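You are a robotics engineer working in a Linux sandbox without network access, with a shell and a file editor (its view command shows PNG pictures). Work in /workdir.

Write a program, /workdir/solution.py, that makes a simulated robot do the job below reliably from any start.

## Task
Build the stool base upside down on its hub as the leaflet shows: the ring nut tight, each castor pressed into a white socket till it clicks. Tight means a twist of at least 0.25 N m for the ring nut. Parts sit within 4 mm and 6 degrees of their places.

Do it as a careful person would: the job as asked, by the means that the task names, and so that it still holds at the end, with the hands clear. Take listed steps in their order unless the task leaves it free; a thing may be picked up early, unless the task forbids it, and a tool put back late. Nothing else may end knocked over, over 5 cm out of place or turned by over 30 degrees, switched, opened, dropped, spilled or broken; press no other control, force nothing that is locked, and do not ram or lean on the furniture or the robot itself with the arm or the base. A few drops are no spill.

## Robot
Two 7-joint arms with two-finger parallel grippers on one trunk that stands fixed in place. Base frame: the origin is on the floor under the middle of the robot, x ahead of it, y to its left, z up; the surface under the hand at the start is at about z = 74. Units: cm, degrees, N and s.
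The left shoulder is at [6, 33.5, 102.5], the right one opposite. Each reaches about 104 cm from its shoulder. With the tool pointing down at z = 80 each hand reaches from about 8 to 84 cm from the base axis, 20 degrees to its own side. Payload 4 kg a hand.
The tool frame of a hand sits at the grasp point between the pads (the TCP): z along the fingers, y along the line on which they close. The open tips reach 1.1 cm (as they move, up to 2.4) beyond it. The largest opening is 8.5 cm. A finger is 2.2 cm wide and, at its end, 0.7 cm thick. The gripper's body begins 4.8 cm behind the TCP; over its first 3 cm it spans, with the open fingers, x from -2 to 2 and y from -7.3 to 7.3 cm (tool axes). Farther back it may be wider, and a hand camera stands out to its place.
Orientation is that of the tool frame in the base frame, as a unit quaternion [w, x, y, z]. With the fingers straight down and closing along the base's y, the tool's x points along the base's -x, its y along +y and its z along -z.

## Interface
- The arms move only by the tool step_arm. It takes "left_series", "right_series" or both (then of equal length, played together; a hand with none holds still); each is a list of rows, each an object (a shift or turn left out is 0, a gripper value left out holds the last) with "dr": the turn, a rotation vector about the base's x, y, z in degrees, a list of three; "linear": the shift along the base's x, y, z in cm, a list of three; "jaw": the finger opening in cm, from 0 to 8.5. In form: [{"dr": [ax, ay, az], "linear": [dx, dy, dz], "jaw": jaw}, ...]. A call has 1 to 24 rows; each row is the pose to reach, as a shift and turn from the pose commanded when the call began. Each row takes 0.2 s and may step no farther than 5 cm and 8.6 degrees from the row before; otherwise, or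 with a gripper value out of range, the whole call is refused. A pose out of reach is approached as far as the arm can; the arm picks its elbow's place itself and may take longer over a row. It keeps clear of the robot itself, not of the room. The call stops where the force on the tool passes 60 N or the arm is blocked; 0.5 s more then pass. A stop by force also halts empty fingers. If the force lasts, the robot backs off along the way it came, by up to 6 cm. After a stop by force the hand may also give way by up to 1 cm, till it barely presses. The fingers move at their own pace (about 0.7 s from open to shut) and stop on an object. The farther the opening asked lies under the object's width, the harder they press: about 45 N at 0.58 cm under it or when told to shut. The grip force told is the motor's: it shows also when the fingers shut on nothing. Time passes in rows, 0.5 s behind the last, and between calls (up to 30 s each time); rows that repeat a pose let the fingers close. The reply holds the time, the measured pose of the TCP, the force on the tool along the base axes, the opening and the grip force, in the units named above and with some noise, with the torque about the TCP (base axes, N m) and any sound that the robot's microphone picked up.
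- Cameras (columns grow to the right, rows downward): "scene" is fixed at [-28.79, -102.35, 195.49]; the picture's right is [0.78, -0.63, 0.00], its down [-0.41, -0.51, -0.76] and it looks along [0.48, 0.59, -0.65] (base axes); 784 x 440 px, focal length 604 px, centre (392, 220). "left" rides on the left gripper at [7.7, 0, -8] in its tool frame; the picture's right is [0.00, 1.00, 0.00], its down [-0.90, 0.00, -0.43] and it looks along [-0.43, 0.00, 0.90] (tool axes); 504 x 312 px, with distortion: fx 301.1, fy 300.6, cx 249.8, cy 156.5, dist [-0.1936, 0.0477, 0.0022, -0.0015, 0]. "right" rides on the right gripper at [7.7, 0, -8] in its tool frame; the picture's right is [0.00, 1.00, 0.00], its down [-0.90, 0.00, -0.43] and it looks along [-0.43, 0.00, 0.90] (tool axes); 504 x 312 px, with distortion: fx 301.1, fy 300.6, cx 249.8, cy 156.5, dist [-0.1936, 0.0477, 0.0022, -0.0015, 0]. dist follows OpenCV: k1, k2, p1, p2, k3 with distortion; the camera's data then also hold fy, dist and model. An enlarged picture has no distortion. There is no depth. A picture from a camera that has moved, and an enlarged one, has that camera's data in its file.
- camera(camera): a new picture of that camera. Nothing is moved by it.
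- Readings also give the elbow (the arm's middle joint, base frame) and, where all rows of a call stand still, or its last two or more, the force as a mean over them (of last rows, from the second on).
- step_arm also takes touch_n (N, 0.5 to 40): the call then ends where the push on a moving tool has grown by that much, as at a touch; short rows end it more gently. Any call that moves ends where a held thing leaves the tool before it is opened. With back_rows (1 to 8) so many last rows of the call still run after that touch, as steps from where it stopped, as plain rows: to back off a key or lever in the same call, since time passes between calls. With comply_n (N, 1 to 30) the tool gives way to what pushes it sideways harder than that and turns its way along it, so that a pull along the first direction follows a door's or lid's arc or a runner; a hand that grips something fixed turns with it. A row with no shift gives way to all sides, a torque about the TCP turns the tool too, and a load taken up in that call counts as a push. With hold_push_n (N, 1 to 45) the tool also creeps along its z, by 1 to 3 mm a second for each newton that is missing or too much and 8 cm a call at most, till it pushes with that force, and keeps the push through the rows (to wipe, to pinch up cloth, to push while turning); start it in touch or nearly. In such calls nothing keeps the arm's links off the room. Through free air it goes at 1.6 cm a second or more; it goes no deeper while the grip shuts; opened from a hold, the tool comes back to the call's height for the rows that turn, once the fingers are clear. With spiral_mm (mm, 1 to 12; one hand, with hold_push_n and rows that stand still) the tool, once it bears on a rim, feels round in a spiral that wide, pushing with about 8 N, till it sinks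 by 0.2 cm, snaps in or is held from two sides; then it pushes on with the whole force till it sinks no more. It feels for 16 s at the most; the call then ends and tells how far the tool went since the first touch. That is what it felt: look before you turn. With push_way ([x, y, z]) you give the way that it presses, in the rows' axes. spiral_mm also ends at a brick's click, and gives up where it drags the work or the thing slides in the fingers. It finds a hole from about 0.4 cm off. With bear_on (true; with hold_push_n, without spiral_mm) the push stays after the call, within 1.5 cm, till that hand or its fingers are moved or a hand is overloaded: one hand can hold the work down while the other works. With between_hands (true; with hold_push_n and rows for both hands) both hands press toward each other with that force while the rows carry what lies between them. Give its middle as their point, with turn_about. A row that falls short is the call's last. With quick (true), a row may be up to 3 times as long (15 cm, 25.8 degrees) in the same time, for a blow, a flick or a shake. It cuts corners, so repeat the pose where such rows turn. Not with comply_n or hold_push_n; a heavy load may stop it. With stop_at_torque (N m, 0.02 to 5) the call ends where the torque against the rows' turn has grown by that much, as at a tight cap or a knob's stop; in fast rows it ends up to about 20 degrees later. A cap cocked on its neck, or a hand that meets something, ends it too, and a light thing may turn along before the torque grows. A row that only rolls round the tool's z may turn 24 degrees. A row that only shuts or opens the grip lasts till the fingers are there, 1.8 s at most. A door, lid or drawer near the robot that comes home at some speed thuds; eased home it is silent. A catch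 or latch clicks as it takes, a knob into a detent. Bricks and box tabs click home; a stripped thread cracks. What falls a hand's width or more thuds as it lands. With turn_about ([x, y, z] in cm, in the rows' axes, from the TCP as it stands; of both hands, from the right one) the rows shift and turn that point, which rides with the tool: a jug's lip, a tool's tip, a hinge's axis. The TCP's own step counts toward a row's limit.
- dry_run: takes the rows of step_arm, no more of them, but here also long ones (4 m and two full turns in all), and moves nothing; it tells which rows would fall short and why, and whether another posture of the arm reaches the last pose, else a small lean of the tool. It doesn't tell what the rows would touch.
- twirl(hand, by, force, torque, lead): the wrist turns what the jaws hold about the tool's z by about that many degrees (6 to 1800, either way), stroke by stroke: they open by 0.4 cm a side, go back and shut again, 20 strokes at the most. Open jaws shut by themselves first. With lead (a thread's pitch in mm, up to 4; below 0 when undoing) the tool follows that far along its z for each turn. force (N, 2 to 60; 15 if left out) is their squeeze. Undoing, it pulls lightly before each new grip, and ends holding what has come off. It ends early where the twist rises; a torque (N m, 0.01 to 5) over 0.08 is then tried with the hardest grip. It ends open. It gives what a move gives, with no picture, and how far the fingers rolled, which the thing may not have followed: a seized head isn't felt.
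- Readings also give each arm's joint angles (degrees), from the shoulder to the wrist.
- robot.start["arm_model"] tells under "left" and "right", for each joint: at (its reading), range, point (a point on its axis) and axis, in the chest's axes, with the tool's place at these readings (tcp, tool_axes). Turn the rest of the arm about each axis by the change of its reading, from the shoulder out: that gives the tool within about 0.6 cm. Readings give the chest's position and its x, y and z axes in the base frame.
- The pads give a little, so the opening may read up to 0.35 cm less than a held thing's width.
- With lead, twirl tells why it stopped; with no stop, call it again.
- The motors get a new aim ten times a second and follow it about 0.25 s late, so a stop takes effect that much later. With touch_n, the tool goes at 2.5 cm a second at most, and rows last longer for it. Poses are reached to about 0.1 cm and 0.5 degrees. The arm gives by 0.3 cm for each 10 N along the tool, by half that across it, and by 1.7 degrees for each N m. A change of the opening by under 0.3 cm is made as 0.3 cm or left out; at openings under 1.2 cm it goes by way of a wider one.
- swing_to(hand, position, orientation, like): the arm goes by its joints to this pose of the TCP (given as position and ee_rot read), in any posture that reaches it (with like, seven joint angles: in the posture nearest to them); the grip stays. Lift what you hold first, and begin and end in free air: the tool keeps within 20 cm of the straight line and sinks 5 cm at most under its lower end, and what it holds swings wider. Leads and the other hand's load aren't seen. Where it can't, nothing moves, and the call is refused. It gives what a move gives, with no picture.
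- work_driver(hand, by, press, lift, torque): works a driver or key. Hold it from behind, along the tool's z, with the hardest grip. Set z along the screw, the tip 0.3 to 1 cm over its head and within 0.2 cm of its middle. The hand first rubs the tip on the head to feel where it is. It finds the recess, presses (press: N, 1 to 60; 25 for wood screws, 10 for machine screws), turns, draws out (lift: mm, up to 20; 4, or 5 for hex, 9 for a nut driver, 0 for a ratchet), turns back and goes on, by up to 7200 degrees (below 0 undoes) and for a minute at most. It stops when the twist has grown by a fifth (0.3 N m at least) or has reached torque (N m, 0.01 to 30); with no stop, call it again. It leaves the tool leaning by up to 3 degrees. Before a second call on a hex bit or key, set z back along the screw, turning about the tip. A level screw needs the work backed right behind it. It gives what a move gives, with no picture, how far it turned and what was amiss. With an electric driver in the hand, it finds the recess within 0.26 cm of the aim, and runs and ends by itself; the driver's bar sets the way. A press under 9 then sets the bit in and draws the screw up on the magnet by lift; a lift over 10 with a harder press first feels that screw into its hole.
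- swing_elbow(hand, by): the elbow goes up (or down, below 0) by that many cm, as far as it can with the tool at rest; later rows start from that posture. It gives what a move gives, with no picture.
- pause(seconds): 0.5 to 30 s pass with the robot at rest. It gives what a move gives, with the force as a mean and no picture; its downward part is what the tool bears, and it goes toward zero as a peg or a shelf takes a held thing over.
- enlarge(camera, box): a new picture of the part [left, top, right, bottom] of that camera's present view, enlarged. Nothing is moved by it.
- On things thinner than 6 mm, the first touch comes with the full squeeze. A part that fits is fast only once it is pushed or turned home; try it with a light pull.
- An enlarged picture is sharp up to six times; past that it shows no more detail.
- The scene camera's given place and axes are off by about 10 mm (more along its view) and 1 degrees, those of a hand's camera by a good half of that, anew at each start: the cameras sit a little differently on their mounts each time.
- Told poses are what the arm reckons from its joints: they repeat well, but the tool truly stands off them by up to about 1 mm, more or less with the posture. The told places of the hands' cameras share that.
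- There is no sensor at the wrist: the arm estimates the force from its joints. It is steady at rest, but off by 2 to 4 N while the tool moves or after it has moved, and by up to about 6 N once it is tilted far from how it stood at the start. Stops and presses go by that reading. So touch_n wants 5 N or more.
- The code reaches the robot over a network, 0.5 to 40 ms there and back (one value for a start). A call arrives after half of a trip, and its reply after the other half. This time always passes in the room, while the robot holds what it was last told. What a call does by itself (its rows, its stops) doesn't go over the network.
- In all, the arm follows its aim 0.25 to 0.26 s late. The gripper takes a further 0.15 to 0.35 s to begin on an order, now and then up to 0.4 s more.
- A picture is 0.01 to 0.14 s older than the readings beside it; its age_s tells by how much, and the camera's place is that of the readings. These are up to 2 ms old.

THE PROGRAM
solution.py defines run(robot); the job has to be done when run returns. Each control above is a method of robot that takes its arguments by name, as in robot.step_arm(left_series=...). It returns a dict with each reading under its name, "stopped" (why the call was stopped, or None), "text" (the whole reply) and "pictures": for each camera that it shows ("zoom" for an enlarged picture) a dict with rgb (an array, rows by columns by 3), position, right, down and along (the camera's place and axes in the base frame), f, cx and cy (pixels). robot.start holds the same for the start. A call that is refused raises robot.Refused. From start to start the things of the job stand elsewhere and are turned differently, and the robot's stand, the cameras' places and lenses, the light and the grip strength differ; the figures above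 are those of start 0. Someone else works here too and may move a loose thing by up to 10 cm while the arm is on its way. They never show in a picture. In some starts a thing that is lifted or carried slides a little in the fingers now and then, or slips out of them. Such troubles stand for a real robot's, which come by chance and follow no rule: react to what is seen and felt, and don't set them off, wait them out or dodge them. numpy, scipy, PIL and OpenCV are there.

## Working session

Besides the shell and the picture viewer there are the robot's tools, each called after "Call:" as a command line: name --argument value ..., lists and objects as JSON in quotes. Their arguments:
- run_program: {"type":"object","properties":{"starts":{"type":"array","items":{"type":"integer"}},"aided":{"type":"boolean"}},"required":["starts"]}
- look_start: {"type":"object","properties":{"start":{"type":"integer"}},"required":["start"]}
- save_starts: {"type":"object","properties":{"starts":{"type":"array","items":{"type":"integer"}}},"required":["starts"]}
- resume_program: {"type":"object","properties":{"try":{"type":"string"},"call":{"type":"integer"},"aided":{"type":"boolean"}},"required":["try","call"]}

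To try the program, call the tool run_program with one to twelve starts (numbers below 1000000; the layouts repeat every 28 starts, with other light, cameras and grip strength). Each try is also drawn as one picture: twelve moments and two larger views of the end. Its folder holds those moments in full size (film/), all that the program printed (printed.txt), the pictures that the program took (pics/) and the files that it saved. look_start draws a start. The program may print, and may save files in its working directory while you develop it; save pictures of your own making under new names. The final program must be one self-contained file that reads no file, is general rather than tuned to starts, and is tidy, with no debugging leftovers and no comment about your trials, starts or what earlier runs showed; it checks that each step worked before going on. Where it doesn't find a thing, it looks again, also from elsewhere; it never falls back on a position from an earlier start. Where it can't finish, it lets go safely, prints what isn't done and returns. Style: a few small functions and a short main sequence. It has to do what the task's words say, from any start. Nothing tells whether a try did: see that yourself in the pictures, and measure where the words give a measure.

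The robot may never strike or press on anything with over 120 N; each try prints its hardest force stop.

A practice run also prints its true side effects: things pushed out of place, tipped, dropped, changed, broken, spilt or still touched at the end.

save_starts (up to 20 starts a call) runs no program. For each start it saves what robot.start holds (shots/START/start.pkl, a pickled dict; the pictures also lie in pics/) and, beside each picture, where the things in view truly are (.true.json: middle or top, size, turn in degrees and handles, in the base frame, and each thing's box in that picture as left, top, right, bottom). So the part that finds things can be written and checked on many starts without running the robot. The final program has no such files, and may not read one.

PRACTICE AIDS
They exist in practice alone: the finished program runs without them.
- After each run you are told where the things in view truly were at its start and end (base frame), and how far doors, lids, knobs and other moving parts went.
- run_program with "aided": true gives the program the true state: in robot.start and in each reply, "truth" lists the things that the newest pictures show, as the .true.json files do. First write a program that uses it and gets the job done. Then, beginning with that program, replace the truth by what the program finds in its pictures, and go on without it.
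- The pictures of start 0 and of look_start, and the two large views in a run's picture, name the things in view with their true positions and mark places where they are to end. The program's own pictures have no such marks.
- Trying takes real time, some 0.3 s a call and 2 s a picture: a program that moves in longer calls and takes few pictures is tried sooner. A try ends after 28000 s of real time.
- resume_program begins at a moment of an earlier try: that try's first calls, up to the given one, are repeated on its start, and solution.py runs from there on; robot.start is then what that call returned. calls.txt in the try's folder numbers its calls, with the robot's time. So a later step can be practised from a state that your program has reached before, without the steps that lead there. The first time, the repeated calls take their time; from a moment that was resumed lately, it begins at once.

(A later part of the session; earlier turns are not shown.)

Call:
run_program --starts '[37,38,39,40,41,42,43,44,45,46]' --aided true

```text
start 37: the program ran to its end; ended at 1517 s after 1100 calls; force stops 0; side effects: none; picture: runs/030_start37/film.png
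truly, at the start (base frame, cm): stool leg middle [50.2, 44.8, 77.8], turned 90.0 degrees; white socket middle [73.2, -13.5, 76.1], turned -90.0 degrees; stool leg middle [56.3, 44.8, 77.8], turned 90.0 degrees; white socket middle [78.3, -13.9, 76.1], turned -153.0 degrees; stool leg middle [62.4, 44.8, 77.8], turned 90.0 degrees; white socket middle [69.5, -24.9, 76.1], turned -169.0 degrees; stool leg middle [67.3, 39.4, 76.8], turned 92.0 degrees; white socket middle [61.8, -37.5, 75.2], turned 12.0 degrees; stool leg middle [81.9, 43.8, 77.3], turned 128.0 degrees; white socket middle [66.4, -38.0, 75.2], turned -100.0 degrees; clamp plate middle [50.4, -10.3, 75.4], turned -124.0 degrees; stool castor middle [63.3, -6.7, 76.9], turned 75.0 degrees; stool castor middle [57.3, 1.1, 76.9], turned 58.0 degrees; stool castor middle [52.0, -26.3, 78.2], turned 84.0 degrees; stool castor middle [80.3, -24.7, 76.9], turned 121.0 degrees; stool castor middle [77.9, -36.7, 76.0], turned 97.0 degrees
truly, at the end (base frame, cm): stool leg middle [71.3, 23.2, 78.4], turned 71.0 degrees; white socket middle [73.7, 30.1, 80.5], turned -100.0 degrees; stool leg middle [58.1, 19.0, 78.4], turned 143.0 degrees; stool leg middle [71.1, 0.8, 78.4], turned -73.0 degrees; white socket middle [73.3, -6.1, 80.5], turned -149.0 degrees; stool leg middle [57.9, 5.3, 78.4], turned -145.0 degrees; white socket middle [52.0, 1.2, 80.5], turned -143.0 degrees; stool leg middle [79.3, 11.9, 78.4], turned -1.0 degrees; white socket middle [52.4, 23.4, 80.5], turned 6.0 degrees; clamp plate middle [67.6, 12.1, 79.4], turned -34.0 degrees; stool castor middle [50.8, 1.1, 83.1], turned -175.0 degrees; stool castor middle [85.7, 10.9, 83.1], turned -136.0 degrees; stool castor middle [53.5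, 23.8, 83.1], turned 23.0 degrees; stool castor middle [72.6, 29.5, 83.1], turned -152.0 degrees; stool castor middle [72.2, -6.7, 83.1], turned -147.0 degrees; ring nut middle [67.5, 12.0, 80.9], turned -128.0 degrees
[100 190s 235] survey [67.47 12.05 79.01] r[ 0.   0.  -0.1] [1, 1, 5, 5, 5] drift [ 0.11 -0.04  0.06] [-0.11  0.08 -0.01]
[366 478s] fit_leg: the leg can't be made out in the fingers
[1090 1505s] The stool base is built.
[1094 1517s 2340] end [1, 1, 5, 5, 5] aside ccc presses 5

start 38: the program ran to its end; ended at 1308 s after 975 calls; force stops 0; side effects: none; picture: runs/030_start38/film.png
truly, at the start (base frame, cm): stool leg middle [50.2, 44.8, 77.8], turned 90.0 degrees; white socket middle [77.2, -18.7, 76.1], turned -50.0 degrees; stool leg middle [56.3, 44.8, 77.8], turned 90.0 degrees; white socket middle [74.4, -12.7, 76.1], turned -61.0 degrees; stool leg middle [62.4, 44.8, 77.8], turned 90.0 degrees; white socket middle [84.4, -23.9, 76.1], turned 161.0 degrees; stool leg middle [68.5, 44.8, 77.8], turned 90.0 degrees; white socket middle [61.1, -2.2, 76.1], turned -133.0 degrees; stool leg middle [79.5, 38.4, 76.8], turned 88.0 degrees; white socket middle [70.6, -32.3, 76.1], turned -117.0 degrees; clamp plate middle [54.5, -12.8, 75.4], turned -90.0 degrees; stool castor middle [56.0, -35.2, 76.0], turned -146.0 degrees; stool castor middle [63.5, -40.4, 76.0], turned 125.0 degrees; stool castor middle [79.9, -36.5, 76.0], turned -77.0 degrees; stool castor middle [58.8, -23.2, 78.4], turned 0.0 degrees; stool castor middle [47.0, -25.1, 76.5], turned 160.0 degrees
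truly, at the end (base frame, cm): stool leg middle [58.1, 19.1, 78.4], turned 143.0 degrees; white socket middle [52.1, 1.2, 80.5], turned 48.0 degrees; stool leg middle [58.0, 5.3, 78.4], turned -145.0 degrees; white socket middle [73.7, 30.1, 80.5], turned 74.0 degrees; stool leg middle [70.9, 0.8, 78.4], turned -74.0 degrees; white socket middle [52.4, 23.4, 80.5], turned -73.0 degrees; stool leg middle [71.4, 23.2, 78.4], turned 71.0 degrees; white socket middle [86.6, 11.9, 80.5], turned -106.0 degrees; stool leg middle [79.4, 11.9, 78.4], turned 0.0 degrees; clamp plate middle [67.6, 12.1, 79.4], turned 124.0 degrees; stool castor middle [73.1, -7.3, 83.1], turned -86.0 degrees; stool castor middle [85.5, 11.3, 83.1], turned -150.0 degrees; stool castor middle [51.9, 0.0, 83.1], turned -99.0 degrees; stool castor middle [74.6, 30.8, 83.1], turned 39.0 degrees; stool castor middle [52.0, 22.3, 83.1], turned -110.0 degrees; ring nut middle [67.6, 12.0, 80.9], turned 21.0 degrees
[99 189s 253] survey [67.45 12.01 79.05] r[ 0.  0. -0.] [1, 1, 5, 5, 5] drift [-0.   -0.06 -0.04] [ 0.    0.18 -0.01]
[902 1197s 1928] look_for castor [ 80.13 -37.74  76.16]
[971 1302s] The stool base is built.
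[974 1308s 2104] end [1, 1, 5, 5, 5] aside cc presses 6

start 39: the program ran to its end; ended at 1279 s after 970 calls; force stops 0; side effects: none; picture: runs/030_start39/film.png
truly, at the start (base frame, cm): stool leg middle [48.4, 19.6, 76.6], turned -108.0 degrees; white socket middle [75.1, -26.1, 76.1], turned -139.0 degrees; stool leg middle [56.3, 29.8, 77.8], turned 90.0 degrees; white socket middle [79.1, -35.8, 76.1], turned -57.0 degrees; stool leg middle [62.4, 29.8, 77.8], turned 90.0 degrees; white socket middle [83.2, -31.0, 76.1], turned 23.0 degrees; stool leg middle [68.5, 29.8, 77.8], turned 90.0 degrees; white socket middle [75.8, -47.0, 76.1], turned -152.0 degrees; stool leg middle [85.0, 28.8, 76.6], turned -25.0 degrees; white socket middle [63.6, -51.4, 75.2], turned -21.0 degrees; clamp plate middle [52.1, -24.5, 75.4], turned -132.0 degrees; stool castor middle [55.0, -53.9, 76.0], turned 116.0 degrees; stool castor middle [47.5, -48.8, 76.3], turned -89.0 degrees; stool castor middle [76.8, -53.7, 76.0], turned -178.0 degrees; stool castor middle [58.8, -38.2, 78.4], turned 0.0 degrees; stool castor middle [63.5, -21.7, 76.9], turned -71.0 degrees
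truly, at the end (base frame, cm): stool leg middle [79.4, -3.1, 78.4], turned 0.0 degrees; white socket middle [52.4, 8.4, 80.5], turned -113.0 degrees; stool leg middle [71.0, -14.2, 78.4], turned -73.0 degrees; white socket middle [73.2, -21.0, 80.5], turned -11.0 degrees; stool leg middle [57.9, -9.7, 78.4], turned -144.0 degrees; white socket middle [73.8, 15.0, 80.5], turned 71.0 degrees; stool leg middle [58.2, 4.1, 78.4], turned 144.0 degrees; white socket middle [52.1, -13.9, 80.5], turned -26.0 degrees; stool leg middle [71.4, 8.2, 78.4], turned 71.0 degrees; white socket middle [86.6, -3.2, 80.5], turned -48.0 degrees; clamp plate middle [67.6, -2.9, 79.4], turned -135.0 degrees; stool castor middle [51.4, 9.1, 83.1], turned 143.0 degrees; stool castor middle [51.4, -12.9, 83.1], turned 125.0 degrees; stool castor middle [72.8, 14.2, 83.1], turned -141.0 degrees; stool castor middle [87.7, -2.8, 83.1], turned 17.0 degrees; stool castor middle [72.9, -22.2, 83.1], turned -102.0 degrees
[103 205s 266] survey [67.5  -2.95 79.  ] r[0.  0.  0.2] [1, 1, 5, 5, 5] drift [-0.02 -0.08  0.  ] [ 0.11  0.1  -0.01]
[963 1270s] The stool base is built.
[966 1279s 2074] end [1, 1, 5, 5, 5] aside l presses 6

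start 40: the program ran to its end; ended at 1745 s after 1232 calls; force stops 0; side effects: none; picture: runs/030_start40/film.png
truly, at the start (base frame, cm): stool leg middle [50.2, 39.8, 77.8], turned 90.0 degrees; white socket middle [72.1, -16.2, 76.1], turned -12.0 degrees; stool leg middle [56.3, 39.8, 77.8], turned 90.0 degrees; white socket middle [84.2, -20.9, 76.1], turned 96.0 degrees; stool leg middle [62.4, 39.8, 77.8], turned 90.0 degrees; white socket middle [77.0, -16.1, 76.1], turned -108.0 degrees; stool leg middle [69.6, 30.4, 76.8], turned -103.0 degrees; white socket middle [66.9, -33.8, 76.1], turned 100.0 degrees; stool leg middle [82.2, 3.6, 76.8], turned -91.0 degrees; white socket middle [73.5, -33.4, 76.1], turned 134.0 degrees; clamp plate middle [50.8, -15.7, 75.4], turned 146.0 degrees; stool castor middle [50.5, -41.3, 76.0], turned 154.0 degrees; stool castor middle [45.1, -29.3, 76.0], turned 111.0 degrees; stool castor middle [79.0, -38.9, 76.6], turned -104.0 degrees; stool castor middle [60.5, -25.9, 76.9], turned -29.0 degrees; stool castor middle [60.7, -41.1, 77.1], turned 68.0 degrees
truly, at the end (base frame, cm): stool leg middle [58.1, 14.1, 78.4], turned 142.0 degrees; white socket middle [73.8, 25.0, 80.5], turned -82.0 degrees; stool leg middle [57.9, 0.3, 78.4], turned -145.0 degrees; stool leg middle [71.3, 18.2, 78.4], turned 71.0 degrees; white socket middle [52.4, 18.5, 80.5], turned -2.0 degrees; stool leg middle [71.1, -4.2, 78.4], turned -73.0 degrees; white socket middle [52.0, -3.8, 80.5], turned -34.0 degrees; stool leg middle [79.3, 6.8, 78.4], turned -1.0 degrees; white socket middle [73.2, -11.1, 80.5], turned -167.0 degrees; clamp plate middle [67.5, 7.0, 79.4], turned 71.0 degrees; stool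 castor middle [52.1, -5.0, 83.1], turned -85.0 degrees; stool castor middle [85.7, 5.9, 83.1], turned -136.0 degrees; stool castor middle [73.1, 26.0, 83.1], turned 120.0 degrees; stool castor middle [52.3, 17.3, 83.1], turned -96.0 degrees; stool castor middle [72.4, -12.0, 83.1], turned -133.0 degrees; ring nut middle [67.5, 7.0, 80.9], turned -159.0 degrees
[101 196s 268] survey [67.47  7.   78.99] r[ 0.  0. -0.] [1, 1, 5, 5, 5] drift [ 0.04 -0.06 -0.  ] [ 0.1   0.03 -0.02]
[338 445s] fit_leg: the leg can't be made out in the fingers
[754 1042s] fit_socket: the socket wasn't caught
[940 1302s] fit_castor: the castor wasn't caught
[1223 1740s] The stool base is built.
[1226 1745s 2662] end [1, 1, 5, 5, 5] aside sccc presses 5

start 41: the program ran to its end; ended at 1886 s after 1266 calls; force stops 0; side effects: none; picture: runs/030_start41/film.png
truly, at the start (base frame, cm): stool leg middle [50.2, 34.8, 77.8], turned 90.0 degrees; white socket middle [68.9, -34.1, 76.1], turned 61.0 degrees; stool leg middle [56.3, 34.8, 77.8], turned 90.0 degrees; white socket middle [79.6, -20.8, 76.1], turned -1.0 degrees; stool leg middle [62.4, 34.8, 77.8], turned 90.0 degrees; white socket middle [80.4, -30.2, 76.1], turned 3.0 degrees; stool leg middle [68.5, 34.8, 77.8], turned 90.0 degrees; white socket middle [65.1, -48.6, 75.2], turned 125.0 degrees; stool leg middle [83.8, 37.0, 76.6], turned -2.0 degrees; white socket middle [49.7, -46.4, 75.2], turned 15.0 degrees; clamp plate middle [50.7, -19.9, 75.4], turned -134.0 degrees; stool castor middle [51.8, -40.5, 78.4], turned 0.0 degrees; stool castor middle [64.1, -8.7, 77.0], turned 46.0 degrees; stool castor middle [77.5, -47.3, 76.0], turned 10.0 degrees; stool castor middle [58.8, -33.2,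 78.4], turned 0.0 degrees; stool castor middle [60.2, -46.5, 76.1], turned 131.0 degrees
truly, at the end (base frame, cm): stool leg middle [71.3, 13.2, 78.4], turned 71.0 degrees; white socket middle [73.7, -15.9, 80.5], turned 86.0 degrees; stool leg middle [71.3, -9.1, 78.4], turned -70.0 degrees; white socket middle [52.0, -8.8, 80.5], turned 110.0 degrees; stool leg middle [57.9, -4.7, 78.4], turned -145.0 degrees; white socket middle [73.7, 20.0, 80.5], turned -1.0 degrees; stool leg middle [58.2, 9.0, 78.4], turned 143.0 degrees; white socket middle [52.4, 13.4, 80.5], turned -91.0 degrees; stool leg middle [79.3, 1.9, 78.4], turned -1.0 degrees; white socket middle [86.6, 1.8, 80.5], turned -32.0 degrees; clamp plate middle [67.5, 2.0, 79.4], turned -137.0 degrees; stool castor middle [72.6, -15.5, 83.1], turned 157.0 degrees; stool castor middle [85.7, 1.0, 83.1], turned -135.0 degrees; stool castor middle [52.3, 14.6, 83.1], turned 99.0 degrees; stool castor middle [74.6, 20.8, 83.1], turned 41.0 degrees; stool castor middle [52.2, -7.6, 83.1], turned 81.0 degrees
[102 216s 302] survey [67.49  1.96 78.98] r[0.  0.  0.1] [1, 1, 5, 5, 5] drift [ 0.09 -0.09  0.07] [-0.    0.08  0.16]
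[163 326s 444] look_for leg [50.13 34.8  77.91]
[282 477s] fit_leg: the left arm's swing  (left hand): the held thing left the tool; 
[304 510s 720] look_for leg [81.2  34.04 95.88]
[389 627s] fit_leg: the leg can't be made out in the fingers
[461 742s 1023] look_for leg [58.49 19.88 77.84]
[1055 1518s] fit_castor: the right hand  in row 3 (right hand): the held thing left the tool; 
[1077 1559s 2406] look_for castor [ 58.74 -47.76  93.06]
[1094 1607s] fit_castor: the right arm's swing  (right hand): the held thing left the tool; 
[1116 1639s 2505] look_for castor [ 68.21 -30.15  91.7 ]
[1188 1760s 2675] look_for castor [ 44.86 -62.84  76.45]
[1259 1875s] The stool base is built.
[1263 1886s 2845] end [1, 1, 5, 5, 5] aside ccc presses 6

start 42: the program ran to its end; ended at 1892 s after 1255 calls; force stops 0; side effects: none; picture: runs/030_start42/film.png
truly, at the start (base frame, cm): stool leg middle [46.6, 39.5, 76.3], turned 65.0 degrees; white socket middle [77.5, -19.4, 76.1], turned -171.0 degrees; stool leg middle [56.3, 44.8, 77.8], turned 90.0 degrees; white socket middle [77.3, -15.0, 76.1], turned -26.0 degrees; stool leg middle [62.4, 44.8, 77.8], turned 90.0 degrees; white socket middle [80.4, -24.9, 76.1], turned 143.0 degrees; stool leg middle [68.5, 44.8, 77.8], turned 90.0 degrees; white socket middle [49.7, -45.6, 74.9], turned 98.0 degrees; stool leg middle [83.8, 42.7, 76.8], turned 56.0 degrees; white socket middle [53.3, -38.4, 75.2], turned 7.0 degrees; clamp plate middle [51.3, -16.0, 75.4], turned 57.0 degrees; stool castor middle [47.2, -35.3, 76.0], turned 168.0 degrees; stool castor middle [63.1, 0.6, 76.9], turned 28.0 degrees; stool castor middle [76.8, -34.5, 76.4], turned -53.0 degrees; stool castor middle [66.3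, -23.7, 76.9], turned 177.0 degrees; stool castor middle [57.1, -38.6, 76.1], turned 134.0 degrees
truly, at the end (base frame, cm): stool leg middle [70.9, 0.7, 78.4], turned -73.0 degrees; white socket middle [52.0, 1.1, 80.5], turned -44.0 degrees; stool leg middle [58.1, 19.2, 78.4], turned 143.0 degrees; stool leg middle [57.8, 5.3, 78.4], turned -144.0 degrees; white socket middle [73.8, 29.9, 80.5], turned -136.0 degrees; stool leg middle [71.4, 23.1, 78.4], turned 71.0 degrees; white socket middle [52.4, 23.5, 80.5], turned -34.0 degrees; stool leg middle [79.3, 11.7, 78.4], turned -1.0 degrees; white socket middle [73.0, -6.1, 80.5], turned 79.0 degrees; clamp plate middle [67.6, 12.1, 79.4], turned -94.0 degrees; stool castor middle [51.3, 2.1, 83.1], turned 124.0 degrees; stool castor middle [52.5, 24.7, 83.1], turned 84.0 degrees; stool castor middle [72.1, -5.3, 83.1], turned 136.0 degrees; stool castor middle [85.3, 11.4, 83.1], turned -165.0 degrees; stool castor middle [72.9, 30.8, 83.1], turned 131.0 degrees; ring nut middle [67.5, 12.0, 80.9], turned -10.0 degrees
[99 194s 272] survey [67.48 12.02 78.97] r[0. 0. 0.] [1, 1, 5, 5, 4] drift [ 0.07 -0.15  0.04] [ 0.02  0.11 -0.01]
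[536 808s] fit_socket: the socket wasn't caught
[716 1047s 1627] look_for socket [67.48 12.02 78.97]
[716 1047s] fit_socket: no socket could be picked up
[872 1349s 1939] look_for socket [67.48 12.02 78.97]
[1247 1881s] The stool base is built.
[1250 1892s 2776] end [1, 1, 5, 5, 5] aside sccc presses 5

start 43: the program ran to its end; ended at 1539 s after 1120 calls; force stops 0; side effects: none; picture: runs/030_start43/film.png
truly, at the start (base frame, cm): stool leg middle [46.6, 23.7, 76.5], turned 118.0 degrees; white socket middle [67.0, -38.3, 76.1], turned -118.0 degrees; stool leg middle [56.3, 24.8, 77.8], turned 90.0 degrees; white socket middle [65.4, -44.6, 76.1], turned -155.0 degrees; stool leg middle [62.4, 24.8, 77.8], turned 90.0 degrees; white socket middle [77.8, -43.0, 76.1], turned -30.0 degrees; stool leg middle [68.5, 24.8, 77.8], turned 90.0 degrees; white socket middle [56.1, -23.0, 76.1], turned -137.0 degrees; stool leg middle [84.7, 14.2, 76.8], turned 58.0 degrees; white socket middle [52.6, -57.2, 75.2], turned -84.0 degrees; clamp plate middle [54.5, -32.8, 75.4], turned -90.0 degrees; stool castor middle [78.5, -54.8, 76.2], turned -96.0 degrees; stool castor middle [55.3, -46.9, 77.0], turned 81.0 degrees; stool castor middle [58.7, -55.2, 76.0], turned -165.0 degrees; stool castor middle [58.8, -43.2, 78.4], turned 0.0 degrees; stool castor middle [45.2, -22.5, 76.1], turned -129.0 degrees
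truly, at the end (base frame, cm): stool leg middle [71.0, -19.3, 78.4], turned -73.0 degrees; white socket middle [86.5, -8.2, 80.5], turned -123.0 degrees; stool leg middle [79.3, -8.1, 78.4], turned -1.0 degrees; white socket middle [52.4, 3.3, 80.5], turned -5.0 degrees; stool leg middle [57.9, -14.7, 78.4], turned -146.0 degrees; white socket middle [51.9, -18.8, 80.5], turned 132.0 degrees; stool leg middle [58.1, -1.0, 78.4], turned 143.0 degrees; white socket middle [73.6, 9.8, 80.5], turned -69.0 degrees; stool leg middle [71.3, 3.0, 78.4], turned 71.0 degrees; white socket middle [73.1, -26.2, 80.5], turned 159.0 degrees; clamp plate middle [67.6, -8.0, 79.4], turned -45.0 degrees; stool castor middle [72.5, -25.1, 83.1], turned 122.0 degrees; stool castor middle [51.8, -20.0, 83.1], turned -98.0 degrees; stool castor middle [51.9, 2.2, 83.1], turned -111.0 degrees; stool castor middle [86.7, -9.4, 83.1], turned -78.0 degrees; stool castor middle [73.5, 8.6, 83.1], turned -94.0 degrees
[101 182s 234] survey [67.53 -7.99 79.02] r[0. 0. 0.] [1, 1, 5, 5, 5] drift [ 0.02 -0.05 -0.04] [-0.06  0.12  0.08]
[341 437s] fit_leg: the leg can't be made out in the fingers
[1110 1524s] The stool base is built.
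[1113 1539s 2433] end [1, 1, 5, 5, 5] aside ccc presses 6

start 44: the program ran to its end; ended at 1418 s after 1068 calls; force stops 0; side effects: none; picture: runs/030_start44/film.png
truly, at the start (base frame, cm): stool leg middle [50.2, 44.8, 77.8], turned 90.0 degrees; white socket middle [77.8, -18.2, 76.1], turned 159.0 degrees; stool leg middle [56.3, 44.8, 77.8], turned 90.0 degrees; white socket middle [74.8, -24.3, 76.1], turned -78.0 degrees; stool leg middle [62.4, 44.8, 77.8], turned 90.0 degrees; white socket middle [68.6, -24.5, 76.1], turned -150.0 degrees; stool leg middle [68.5, 44.8, 77.8], turned 90.0 degrees; white socket middle [71.1, -30.9, 76.1], turned -126.0 degrees; stool leg middle [81.8, 45.7, 77.8], turned 127.0 degrees; white socket middle [64.9, -5.6, 76.1], turned -108.0 degrees; clamp plate middle [51.1, -11.9, 75.4], turned 143.0 degrees; stool castor middle [58.8, -41.9, 77.3], turned -104.0 degrees; stool castor middle [51.2, -37.5, 76.0], turned -146.0 degrees; stool castor middle [58.6, -27.3, 76.9], turned -15.0 degrees; stool castor middle [65.2, -14.2, 76.9], turned -62.0 degrees; stool castor middle [70.3, -36.6, 76.0], turned -160.0 degrees
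truly, at the end (base frame, cm): stool leg middle [58.2, 19.1, 78.4], turned 143.0 degrees; white socket middle [73.7, 30.0, 80.5], turned 150.0 degrees; stool leg middle [71.3, 23.2, 78.4], turned 71.0 degrees; white socket middle [51.9, 1.2, 80.5], turned -34.0 degrees; stool leg middle [57.8, 5.3, 78.4], turned -145.0 degrees; white socket middle [73.0, -6.0, 80.5], turned -70.0 degrees; stool leg middle [70.9, 0.9, 78.4], turned -73.0 degrees; white socket middle [52.4, 23.5, 80.5], turned -71.0 degrees; stool leg middle [79.4, 12.0, 78.4], turned -1.0 degrees; white socket middle [86.6, 12.0, 80.5], turned -39.0 degrees; clamp plate middle [67.5, 12.2, 79.4], turned 9.0 degrees; stool castor middle [52.8, 0.4, 83.1], turned -42.0 degrees; stool castor middle [85.4, 11.6, 83.1], turned -166.0 degrees; stool castor middle [51.5, 22.7, 83.1], turned -142.0 degrees; stool castor middle [72.6, 29.4, 83.1], turned -153.0 degrees; stool castor middle [72.1, -5.2, 83.1], turned 137.0 degrees
[100 189s 255] survey [67.45 12.05 78.93] r[ 0.   0.  -0.3] [1, 1, 5, 5, 5] drift [ 0.02 -0.01  0.05] [-0.04  0.04  0.  ]
[336 428s] fit_leg: the leg can't be made out in the fingers
[1061 1406s] The stool base is built.
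[1064 1418s 2242] end [1, 1, 5, 5, 5] aside cc presses 5

start 45: the program ran to its end; ended at 1423 s after 1058 calls; force stops 0; side effects: none; picture: runs/030_start45/film.png
truly, at the start (base frame, cm): stool leg middle [46.9, 35.8, 76.5], turned -106.0 degrees; white socket middle [84.2, -11.4, 76.1], turned -41.0 degrees; stool leg middle [56.3, 44.8, 77.8], turned 90.0 degrees; white socket middle [79.9, -24.7, 76.1], turned 85.0 degrees; stool leg middle [62.4, 44.8, 77.8], turned 90.0 degrees; white socket middle [69.8, -22.7, 76.1], turned -121.0 degrees; stool leg middle [68.5, 44.8, 77.8], turned 90.0 degrees; white socket middle [80.9, -31.0, 76.1], turned 59.0 degrees; stool leg middle [83.7, 27.0, 76.8], turned -99.0 degrees; white socket middle [66.1, -27.8, 76.1], turned -131.0 degrees; clamp plate middle [54.5, -12.8, 75.4], turned -90.0 degrees; stool castor middle [50.5, -37.8, 76.0], turned 87.0 degrees; stool castor middle [50.1, -27.5, 76.9], turned -18.0 degrees; stool castor middle [64.1, -2.7, 76.9], turned -56.0 degrees; stool castor middle [60.1, -26.3, 77.0], turned 78.0 degrees; stool castor middle [58.6, -43.7, 77.2], turned -109.0 degrees
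truly, at the end (base frame, cm): stool leg middle [71.2, 0.8, 78.4], turned -72.0 degrees; stool leg middle [58.1, 19.1, 78.4], turned 142.0 degrees; white socket middle [73.7, 29.8, 80.5], turned 150.0 degrees; stool leg middle [57.9, 5.2, 78.4], turned -145.0 degrees; white socket middle [73.5, -6.0, 80.5], turned -80.0 degrees; stool leg middle [71.2, 23.1, 78.4], turned 71.0 degrees; white socket middle [52.1, 1.1, 80.5], turned -152.0 degrees; stool leg middle [79.3, 12.0, 78.4], turned -1.0 degrees; white socket middle [52.4, 23.5, 80.5], turned 84.0 degrees; clamp plate middle [67.5, 12.1, 79.4], turned -136.0 degrees; stool castor middle [85.6, 11.1, 83.1], turned -136.0 degrees; stool castor middle [72.6, -7.0, 83.1], turned -132.0 degrees; stool castor middle [51.3, 0.2, 83.1], turned -129.0 degrees; stool castor middle [72.8, 30.7, 83.1], turned 133.0 degrees; stool castor middle [52.2, 24.7, 83.1], turned 99.0 degrees; ring nut middle [67.4, 12.0, 80.9], turned 172.0 degrees
[101 199s 292] survey [67.44 11.97 79.  ] r[0.  0.  0.1] [1, 1, 5, 5, 5] drift [-0.07 -0.06  0.01] [ 0.03  0.03 -0.03]
[778 1039s 1654] look_for castor [ 50.39 -36.55  76.35]
[1053 1415s] The stool base is built.
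[1056 1423s 2287] end [1, 1, 5, 5, 5] aside ccc presses 5

start 46: the program ran to its end; ended at 1292 s after 971 calls; force stops 0; side effects: none; picture: runs/030_start46/film.png
truly, at the start (base frame, cm): stool leg middle [46.7, 34.7, 76.6], turned 117.0 degrees; white socket middle [83.4, -23.8, 76.1], turned -81.0 degrees; stool leg middle [56.3, 44.8, 77.8], turned 90.0 degrees; white socket middle [76.1, -12.3, 76.1], turned -140.0 degrees; stool leg middle [62.4, 44.8, 77.8], turned 90.0 degrees; white socket middle [77.0, -23.6, 76.1], turned 14.0 degrees; stool leg middle [68.5, 44.8, 77.8], turned 90.0 degrees; white socket middle [60.5, -1.8, 76.1], turned -17.0 degrees; stool leg middle [81.4, 21.8, 76.8], turned -132.0 degrees; white socket middle [74.6, -36.1, 75.2], turned -21.0 degrees; clamp plate middle [50.7, -11.6, 75.4], turned -156.0 degrees; stool castor middle [53.0, -24.5, 77.8], turned 77.0 degrees; stool castor middle [65.6, -3.9, 76.9], turned -175.0 degrees; stool castor middle [49.6, -36.1, 76.0], turned -146.0 degrees; stool castor middle [61.2, -22.5, 76.9], turned -87.0 degrees; stool castor middle [62.5, -39.7, 76.0], turned 55.0 degrees
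truly, at the end (base frame, cm): stool leg middle [71.0, 0.8, 78.4], turned -73.0 degrees; white socket middle [52.1, 1.3, 80.5], turned -167.0 degrees; stool leg middle [58.2, 19.1, 78.4], turned 143.0 degrees; white socket middle [73.8, 30.1, 80.5], turned -70.0 degrees; stool leg middle [58.0, 5.4, 78.4], turned -145.0 degrees; white socket middle [73.2, -6.1, 80.5], turned 45.0 degrees; stool leg middle [71.4, 23.2, 78.4], turned 71.0 degrees; white socket middle [86.6, 11.9, 80.5], turned 36.0 degrees; stool leg middle [79.4, 11.9, 78.4], turned 0.0 degrees; white socket middle [52.4, 23.4, 80.5], turned 111.0 degrees; clamp plate middle [67.6, 12.1, 79.4], turned -29.0 degrees; stool castor middle [87.6, 12.5, 83.1], turned 30.0 degrees; stool castor middle [72.7, 29.5, 83.1], turned -152.0 degrees; stool castor middle [51.2, 23.5, 83.1], turned 174.0 degrees; stool castor middle [51.6, 0.2, 83.1], turned -114.0 degrees; stool castor middle [72.2, -6.8, 83.1], turned -147.0 degrees
[101 189s 257] survey [67.5  11.97 78.94] r[0. 0. 0.] [1, 1, 5, 5, 5] drift [-0.02 -0.06  0.02] [-0.05  0.07  0.02]
[966 1285s] The stool base is built.
[969 1292s 2126] end [1, 1, 5, 5, 5] aside c presses 6
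```

```bash
cd /workdir; cat dev/lg.sh; grep -v "  fit \|  track \| step_ \| swing " runs/030_start42/log.txt | awk -F'[][ ]' '($2<=102 && $2>=99) || ($2>=515 && $2<=900)' | cut -c1-260 | head -120
```

```text
# lg.sh run from to : condensed log
awk -v a=$2 -v b=$3 '{n=substr($1,2)+0} n>=a && n<=b' /workdir/runs/$1*/log.txt | sed -e "s/'linear': //; s/'dr': //; s/stopped in row/ROW/; s/: the force on the tool changed.*got/ touch/; s/ [0-9]*\] / /; s/step_ //; s/  */ /g" | cut -c1-${4:-230}
[99 194s 272] FETCH leg
[519 774s 1278] FETCH socket
[536 808s 1316] TROUBLE fit_socket: the socket wasn't caught
[559 846s 1360] spot plate 0s []
[559 846s 1360] spot ring nut 0s []
[559 846s 1360] spot leg 0s []
[559 846s 1360] spot castor 0s [(array([ 65.02, -23.57,  76.98]), 94), (array([ 77.53, -35.47,  76.01]), 115), (array([64.12,  1.36, 76.77]), 98), (array([ 58.01, -37.6 ,  76.25]), 89), (array([ 45.99, -34.91,  76.  ]), 99)]
[559 846s 1363] spot socket 3s [(array([ 80.37, -24.92,  76.23]), 0), (array([ 53.34, -38.42,  75.3 ]), 0), (array([ 72.36, -20.32,  76.23]), 0)]
[559 846s 1363] FETCH socket
[594 888s 1427] lined up socket [16.   -0.    3.43] r[ 0.  -0.  14.3]
[595 891s 1435] lower socket r -0.19 [-1.3  1.5  2.8]
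[605 898s 1445] FETCH socket
[622 922s 1474] REFUSED [-38.  27. -46. 106.  33.  44. 143.] [  17.   56.    0.   41.  -10.   73. -137.] True
[640 945s 1513] lined up socket [16.    0.    3.43] r[  0.    0.  148.3]
[641 949s 1517] lower socket r -0.30 [-0.1 -0.3  1.4]
[651 955s 1525] FETCH socket
[685 1006s 1582] lined up socket [16.    0.    3.43] r[  0.   -0.  -91.9]
[686 1009s 1586] lower socket r -0.30 [-0.1  0.2  1.2]
[696 1016s 1595] FETCH socket
[716 1047s 1622] spot plate 0s []
[716 1047s 1622] spot ring nut 0s []
[716 1047s 1622] spot leg 0s []
[716 1047s 1622] spot castor 0s [(array([ 65.02, -23.57,  76.98]), 94), (array([ 77.53, -35.47,  76.01]), 115), (array([64.17,  1.44, 76.88]), 96), (array([ 58.01, -37.6 ,  76.25]), 89), (array([ 45.99, -34.91,  76.  ]), 99)]
[716 1047s 1627] spot socket 6s [(array([87.11, 11.71, 81.88]), 91)]
[716 1047s 1628] aside socket False [87.11 11.71 81.88]
[716 1047s 1628] TROUBLE fit_socket: no socket could be picked up
[718 1056s 1634] FETCH socket
[736 1086s 1661] spot plate 0s []
[736 1086s 1661] spot ring nut 0s []
[736 1086s 1661] spot leg 0s []
[736 1086s 1661] spot castor 0s [(array([ 65.02, -23.57,  76.98]), 94), (array([ 77.53, -35.47,  76.01]), 115), (array([64.16,  1.43, 76.9 ]), 95), (array([ 58.01, -37.6 ,  76.25]), 89), (array([ 45.99, -34.91,  76.  ]), 99)]
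[736 1086s 1667] spot socket 6s []
[757 1129s 1705] spot plate 0s []
[757 1129s 1705] spot ring nut 0s []
[757 1129s 1705] spot leg 0s []
[757 1129s 1705] spot castor 0s [(array([ 65.02, -23.57,  76.98]), 94), (array([ 77.53, -35.47,  76.01]), 115), (array([64.16,  1.43, 76.9 ]), 95), (array([ 58.01, -37.6 ,  76.25]), 89), (array([ 45.99, -34.91,  76.  ]), 99)]
[757 1129s 1715] spot socket 11s []
[775 1168s 1752] spot plate 0s []
[775 1168s 1752] spot ring nut 0s []
[775 1168s 1752] spot leg 0s []
[775 1168s 1752] spot castor 0s [(array([ 65.02, -23.57,  76.98]), 94), (array([ 77.53, -35.47,  76.01]), 115), (array([64.17,  1.43, 76.93]), 95), (array([ 58.01, -37.6 ,  76.25]), 89), (array([ 45.99, -34.91,  76.  ]), 99)]
[775 1168s 1757] spot socket 5s []
[797 1210s 1796] spot plate 0s []
[797 1210s 1796] spot ring nut 0s []
[797 1210s 1796] spot leg 0s []
[797 1210s 1796] spot castor 0s [(array([ 65.02, -23.57,  76.98]), 94), (array([ 77.53, -35.47,  76.01]), 115), (array([64.17,  1.43, 76.93]), 95), (array([ 58.01, -37.6 ,  76.25]), 89), (array([ 45.99, -34.91,  76.  ]), 99)]
[797 1210s 1800] spot socket 5s []
[816 1244s 1829] spot plate 0s []
[816 1244s 1829] spot ring nut 0s []
[816 1244s 1829] spot leg 0s []
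[816 1244s 1829] spot castor 0s [(array([ 65.02, -23.57,  76.98]), 94), (array([ 77.53, -35.47,  76.01]), 115), (array([64.17,  1.43, 76.93]), 95), (array([ 58.01, -37.6 ,  76.25]), 89), (array([ 45.99, -34.91,  76.  ]), 99)]
[816 1244s 1833] spot socket 4s []
[835 1281s 1864] spot plate 0s []
[835 1281s 1864] spot ring nut 0s []
[835 1281s 1864] spot leg 0s []
[835 1281s 1864] spot castor 0s [(array([ 65.02, -23.57,  76.98]), 94), (array([ 77.53, -35.47,  76.01]), 115), (array([64.17,  1.43, 76.93]), 95), (array([ 58.01, -37.6 ,  76.25]), 89), (array([ 45.99, -34.91,  76.  ]), 99)]
[835 1281s 1869] spot socket 4s []
[854 1316s 1899] spot plate 0s []
[854 1316s 1899] spot ring nut 0s []
[854 1316s 1899] spot leg 0s []
[854 1316s 1899] spot castor 0s [(array([ 65.02, -23.57,  76.98]), 94), (array([ 77.53, -35.47,  76.01]), 115), (array([64.17,  1.43, 76.93]), 95), (array([ 58.01, -37.6 ,  76.25]), 89), (array([ 45.99, -34.91,  76.  ]), 99)]
[854 1316s 1904] spot socket 6s []
[872 1349s 1939] spot plate 0s []
[872 1349s 1939] spot ring nut 0s []
[872 1349s 1939] spot leg 0s []
[872 1349s 1939] spot castor 0s [(array([ 65.02, -23.57,  76.98]), 94), (array([ 77.53, -35.47,  76.01]), 115), (array([64.17,  1.43, 76.93]), 95), (array([ 58.  , -37.61,  76.22]), 89), (array([ 46.03, -34.92,  76.04]), 98)]
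[872 1349s 1939] spot socket 0s [(array([ 49.79, -45.64,  75.05]), 80)]
[900 1393s 2005] aside socket True [ 55.55 -11.92  76.  ]
```

View /workdir/runs/030_start42/film.png

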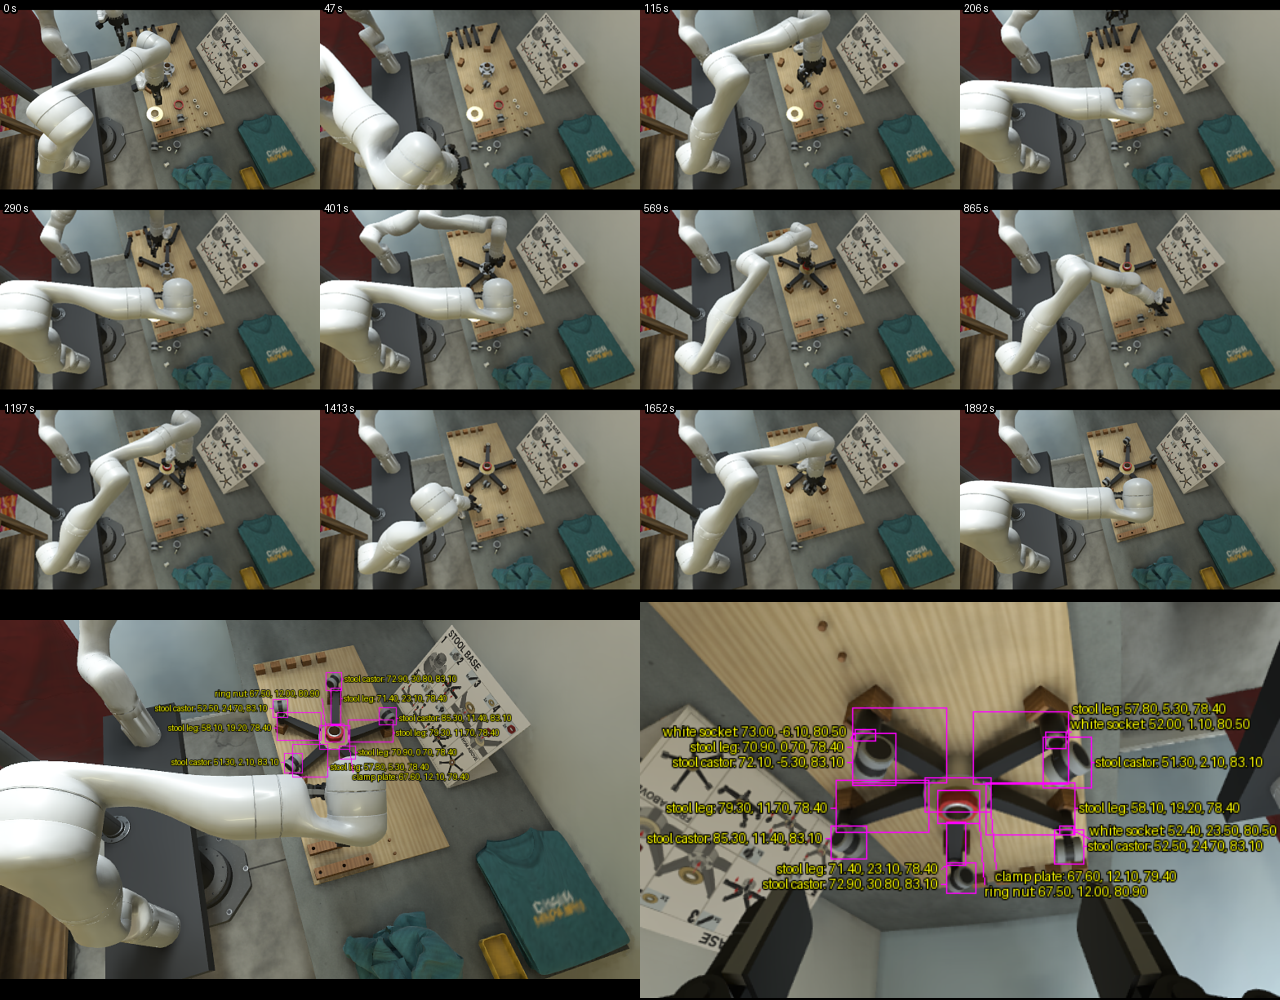

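```bash
cd /workdir/dev; bash lg.sh 030_start42 519 560 250 | head -70; echo ......;  bash lg.sh 030_start42 872 1010 200 | grep -v "step_\|swing\|^\[[0-9]* [0-9]*s [lr] " | head -60
```

```text
[519 774s track register leg [517, 519] sup 0.86 moved [-0.05 0.01 0.01] [-0. -0. -0.]
[519 774s track aligned leg [517] sup 0.79 moved [ 0.03 -0. -0.05] [-0.1 0. -0.1]
[519 774s track aligned leg [519] sup 0.91 moved [ 0.03 0.02 -0.01] [ 0. 0. -0.]
[519 774s track inspect socket [517, 519] sup 0.86 moved [-0.05 0.06 0.01] [0.3 0.5 0.5]
[519 774s FETCH socket
[520 779s l 1 {[0.0, 0.0, 2.52], [0.0, 0.0, 0.0]} -> [85.34 11.81 93.11] g 8.51 F [-1.2 -1.3 -0.8] q 
[521 792s l swing 0 -> [ 56.9 46.26 109.42] g 8.51 F [-1.1 -0.6 -0.9] q [-31 32 1 61 -30 94 -76] 
[522 796s r swing 0 -> [ 76.46 -18.57 92.99] g 8.51 F [ 0.8 1.5 -0.2] q [ 28 51 2 66 51 55 -94] 
[523 798s r 3 {[-0.04, 0.04, -7.97], [0.0, -0.11, -0.03]} -> [ 76.37 -18.44 85.11] g 8.51 F [0.6 1.9 0.9] q 
[530 800s track inspect socket [528] sup 0.89 moved [ 0.02 -0.04 -0.02] [ 0. -0.1 0. ]
[531 802s r 1 {'jaw': 3.6} -> [ 76.34 -18.5 84.98] g 3.65 F [1.5 1.9 0.8] q 
[532 802s r 1 {[0.1, -0.07, -2.98], [0.03, -0.17, 0.01]} -> [ 76.5 -18.58 82.08] g 3.65 F [0.7 1.9 1.1] q 
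[533 804s r 8 {[-0.06, 0.01, -3.58], [0.2, 0.42, 0.1]} {'touch_n': 12} -> [ 76.46 -18.6 78.44] g 3.65 F [2.2 0.5 0.4] q 
[534 806s r 1 {'jaw': 0.0} -> [ 76.45 -18.6 78.45] g 0.0 F [2.1 0.5 0.5] q 
[535 806s r 1 {[-0.01, 0.03, 0.05], [0.03, -0.17, 0.01]} {'touch_n': 10} -> [ 76.37 -18.46 78.56] g 0.0 F [2. 1.9 0.7] q 
[536 808s r 1 {'jaw': 3.6} -> [ 76.39 -18.51 78.53] g 3.61 F [1.8 2.8 0.6] q 
[536 808s TROUBLE fit_socket: the socket wasn't caught
[539 814s r 14 {[0.0, 0.0, 6.5], [0.0, 0.0, 0.0]} {'touch_n': 20} -> [ 76.44 -18.49 85.07] g 3.61 F [ 1. 1.2 -0.6] q 
[540 815s r 3 {[0.0, 0.0, 7.93], [0.0, 0.0, 0.0]} -> [ 76.4 -18.56 92.95] g 3.61 F [0.5 0.8 0.3] q 
[541 819s r swing 0 -> [ 67.09 -23.87 100.36] g 3.61 F [ 1.8 -0.3 0.5] q [ 9 42 3 53 -4 81 -156] 
[542 820s r 1 {'jaw': 8.5} -> [ 67.12 -23.89 100.4 ] g 8.51 F [ 0.7 0.5 -0.7] q 
[548 836s r swing 0 -> [ 68.06 -11.67 100.4 ] g 8.51 F [1.1 1.6 0. ] q [ 20 52 -1 34 5 92 119] 
[554 845s r swing 0 -> [ 75.37 -18.52 102.54] g 8.51 F [-1.2 1.3 1. ] q [ 14 43 0 49 5 67 -14] 
[559 846s track inspect castor [547, 553, 559] sup 0.74 moved [0.05 0. 0.05] [ 0.6 -0.1 -0.3]
[559 846s track inspect socket [547, 553, 559] sup 0.14 moved [-0.04 0.02 0.01] [ 0. -0. 0.]
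[559 846s track inspect socket [547, 553, 559] sup 0.71 moved [ 0.01 -0.02 0.04] [-0.2 0.6 -0.5]
[559 846s spot plate 0s []
[559 846s spot ring nut 0s []
[559 846s spot leg 0s []
[559 846s spot castor 0s [(array([ 65.02, -23.57, 76.98]), 94), (array([ 77.53, -35.47, 76.01]), 115), (array([64.12, 1.36, 76.77]), 98), (array([ 58.01, -37.6 , 76.25]), 89), (array([ 45.99, -34.91, 76. ]), 99)]
[559 846s spot socket 3s [(array([ 80.37, -24.92, 76.23]), 0), (array([ 53.34, -38.42, 75.3 ]), 0), (array([ 72.36, -20.32, 76.23]), 0)]
[559 846s FETCH socket
[560 858s r swing 0 -> [ 79.23 -24.21 92.97] g 8.51 F [0.2 0.6 1. ] q [ 20 47 2 74 52 40 -84] 
......
[872 1349s track inspect castor [860, 866, 872] sup 0.63 moved [-0.01 -0.01 -0.03] [-0.1 0.9 -0.7]
[872 1349s track inspect castor [860, 866, 872] sup 0.65 moved [ 0.04 -0.01 0.04] [ 1. 1.5 -0.3]
[872 1349s spot plate 0s []
[872 1349s spot ring nut 0s []
[872 1349s spot leg 0s []
[872 1349s spot castor 0s [(array([ 65.02, -23.57, 76.98]), 94), (array([ 77.53, -35.47, 76.01]), 115), (array([64.17, 1.43, 76.93]), 95), (array([ 58. , -37.61, 76.22]), 89), (array([ 46.03, -34.92, 
[872 1349s spot socket 0s [(array([ 49.79, -45.64, 75.05]), 80)]
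[881 1371s track inspect socket [879] sup 0.86 moved [-0.02 -0.05 -0.04] [ 0.8 0.7 -0.7]
[897 1386s track in_fingers socket [895, 897] sup 0.79 moved [-0.01 -0.05 0.06] [0.2 0.2 1.3]
[900 1393s aside socket True [ 55.55 -11.92 76. ]
[911 1408s track inspect socket [909] sup 0.77 moved [-0.01 0. -0.08] [-0.2 -1.3 0.1]
[928 1428s track register leg [926, 928] sup 0.87 moved [ 0.25 0.15 -0. ] [ 0. -0.1 0. ]
[928 1428s track aligned leg [926] sup 0.76 moved [ 0.02 -0.01 0.07] [-0. -0. -0.]
[928 1428s track aligned leg [928] sup 0.92 moved [-0.01 0. -0. ] [0. 0. 0.]
[928 1428s track in_fingers socket [926, 928] sup 0.76 moved [ 0.06 -0.07 -0.1 ] [ 0.8 -0.7 -0. ]
[936 1433s track register leg [934, 936] sup 0.89 moved [-0. 0.02 0.01] [-0. 0. 0.]
[936 1433s track aligned leg [934] sup 0.85 moved [ 0.02 -0. -0.03] [-0. 0.1 -0. ]
[936 1433s track aligned leg [936] sup 0.88 moved [-0. 0. -0.] [0. 0. 0.]
[936 1433s track in_fingers socket [934, 936] sup 0.87 moved [-0.03 0.03 0. ] [ 0.4 -0.4 0.4]
[936 1433s lined up socket [16. 0. 3.43] r[ 0. -0. 45.2]
[937 1436s lower socket r -0.25 [-2. 0.8 1.5]
[947 1442s track register leg [945, 947] sup 0.89 moved [ 0.01 -0.01 0.01] [ 0. 0. -0.]
[947 1442s track aligned leg [945] sup 0.91 moved [ 0. -0.01 -0. ] [-0. 0.1 -0.1]
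[947 1442s track aligned leg [947] sup 0.84 moved [-0.01 0.01 0.01] [0. 0. 0.]
[947 1442s track inspect socket [945, 947] sup 0.85 moved [0. 0.08 0.04] [ 0.3 -0. -0.4]
[947 1442s FETCH castor
[958 1461s track inspect castor [956] sup 0.82 moved [-0.07 -0.02 -0.01] [0.4 1.1 0. ]
[958 1461s track aligned wheels [956] sup 0.82 moved [0. 0. 0.] [ 0. -0. 0.]
[958 1461s track aligned wheels [958] sup 0.71 moved [ 0.12 0.01 -0.13] [-0. -0. -0.]
[958 1461s stem [0. 0. 0.]
[965 1473s REFUSED [ -7. 32. -35. 111. 92. 34. -104.] [ 34. 62. -0. 47. 36. 25. 134.] True
[975 1490s track register socket [973, 975] sup 0.78 moved [ 0.08 -0.05 -0.01] [ 0. -0. 0.]
[975 1490s track aligned socket [973] sup 0.75 moved [ 0.04 0. -0.01] [ 0. 0. -0.]
[975 1490s track aligned socket [975] sup 0.82 moved [-0.01 -0.01 -0.02] [-0. -0. -0.]
[975 1490s track in_fingers castor [973, 975] sup 0.75 moved [ 0.08 -0. -0.03] [-0.2 0.8 -0.1]
[975 1490s track aligned wheels [973] sup 0.79 moved [-0.07 -0.04 0.01] [-0. -0. -0.]
[975 1490s track aligned wheels [975] sup 0.75 moved [ 0.05 -0.06 -0.04] [-0. 0. -0.]
[975 1490s stem [0. 0. 0.]
[983 1495s track register socket [981, 983] sup 0.83 moved [ 0.01 -0.01 -0.01] [-0. -0. 0.]
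[983 1495s track aligned socket [981] sup 0.82 moved [ 0.02 -0.02 0.01] [ 0. -0.1 0. ]
[983 1495s track aligned socket [983] sup 0.90 moved [-0.01 0. -0.02] [-0. -0. -0.]
[983 1495s track in_fingers castor [981, 983] sup 0.75 moved [ 0. -0.02 -0.02] [ 0.1 -0.1 -0.1]
[983 1495s track aligned wheels [981] sup 0.81 moved [-0.04 -0.03 -0. ] [0. 0. 0.]
[983 1495s track aligned wheels [983] sup 0.72 moved [-0.02 0.02 0.01] [ 0. -0.1 -0.1]
[983 1495s stem [0. 0. 0.]
[983 1495s lined up castor [ 0. -0. 0.41] r[ -0. -0. 179.6]
[984 1501s lower castor r 0.15 [-2.6 1.3 4.6]
[985 1504s press 1
[988 1508s FETCH castor
[998 1527s track inspect castor [996] sup 0.89 moved [ 0.04 0.03 -0.04] [ 0.3 -0. 0.1]
[998 1527s track aligned wheels [996] sup 0.95 moved [ 0. -0. -0.01] [-0. -0. 0.]
[998 1527s track aligned wheels [998] sup 0.83 moved [-0.01 -0.06 -0.05] [ 0. -0. 0.]
[998 1527s stem [0. 0. 0.]
```

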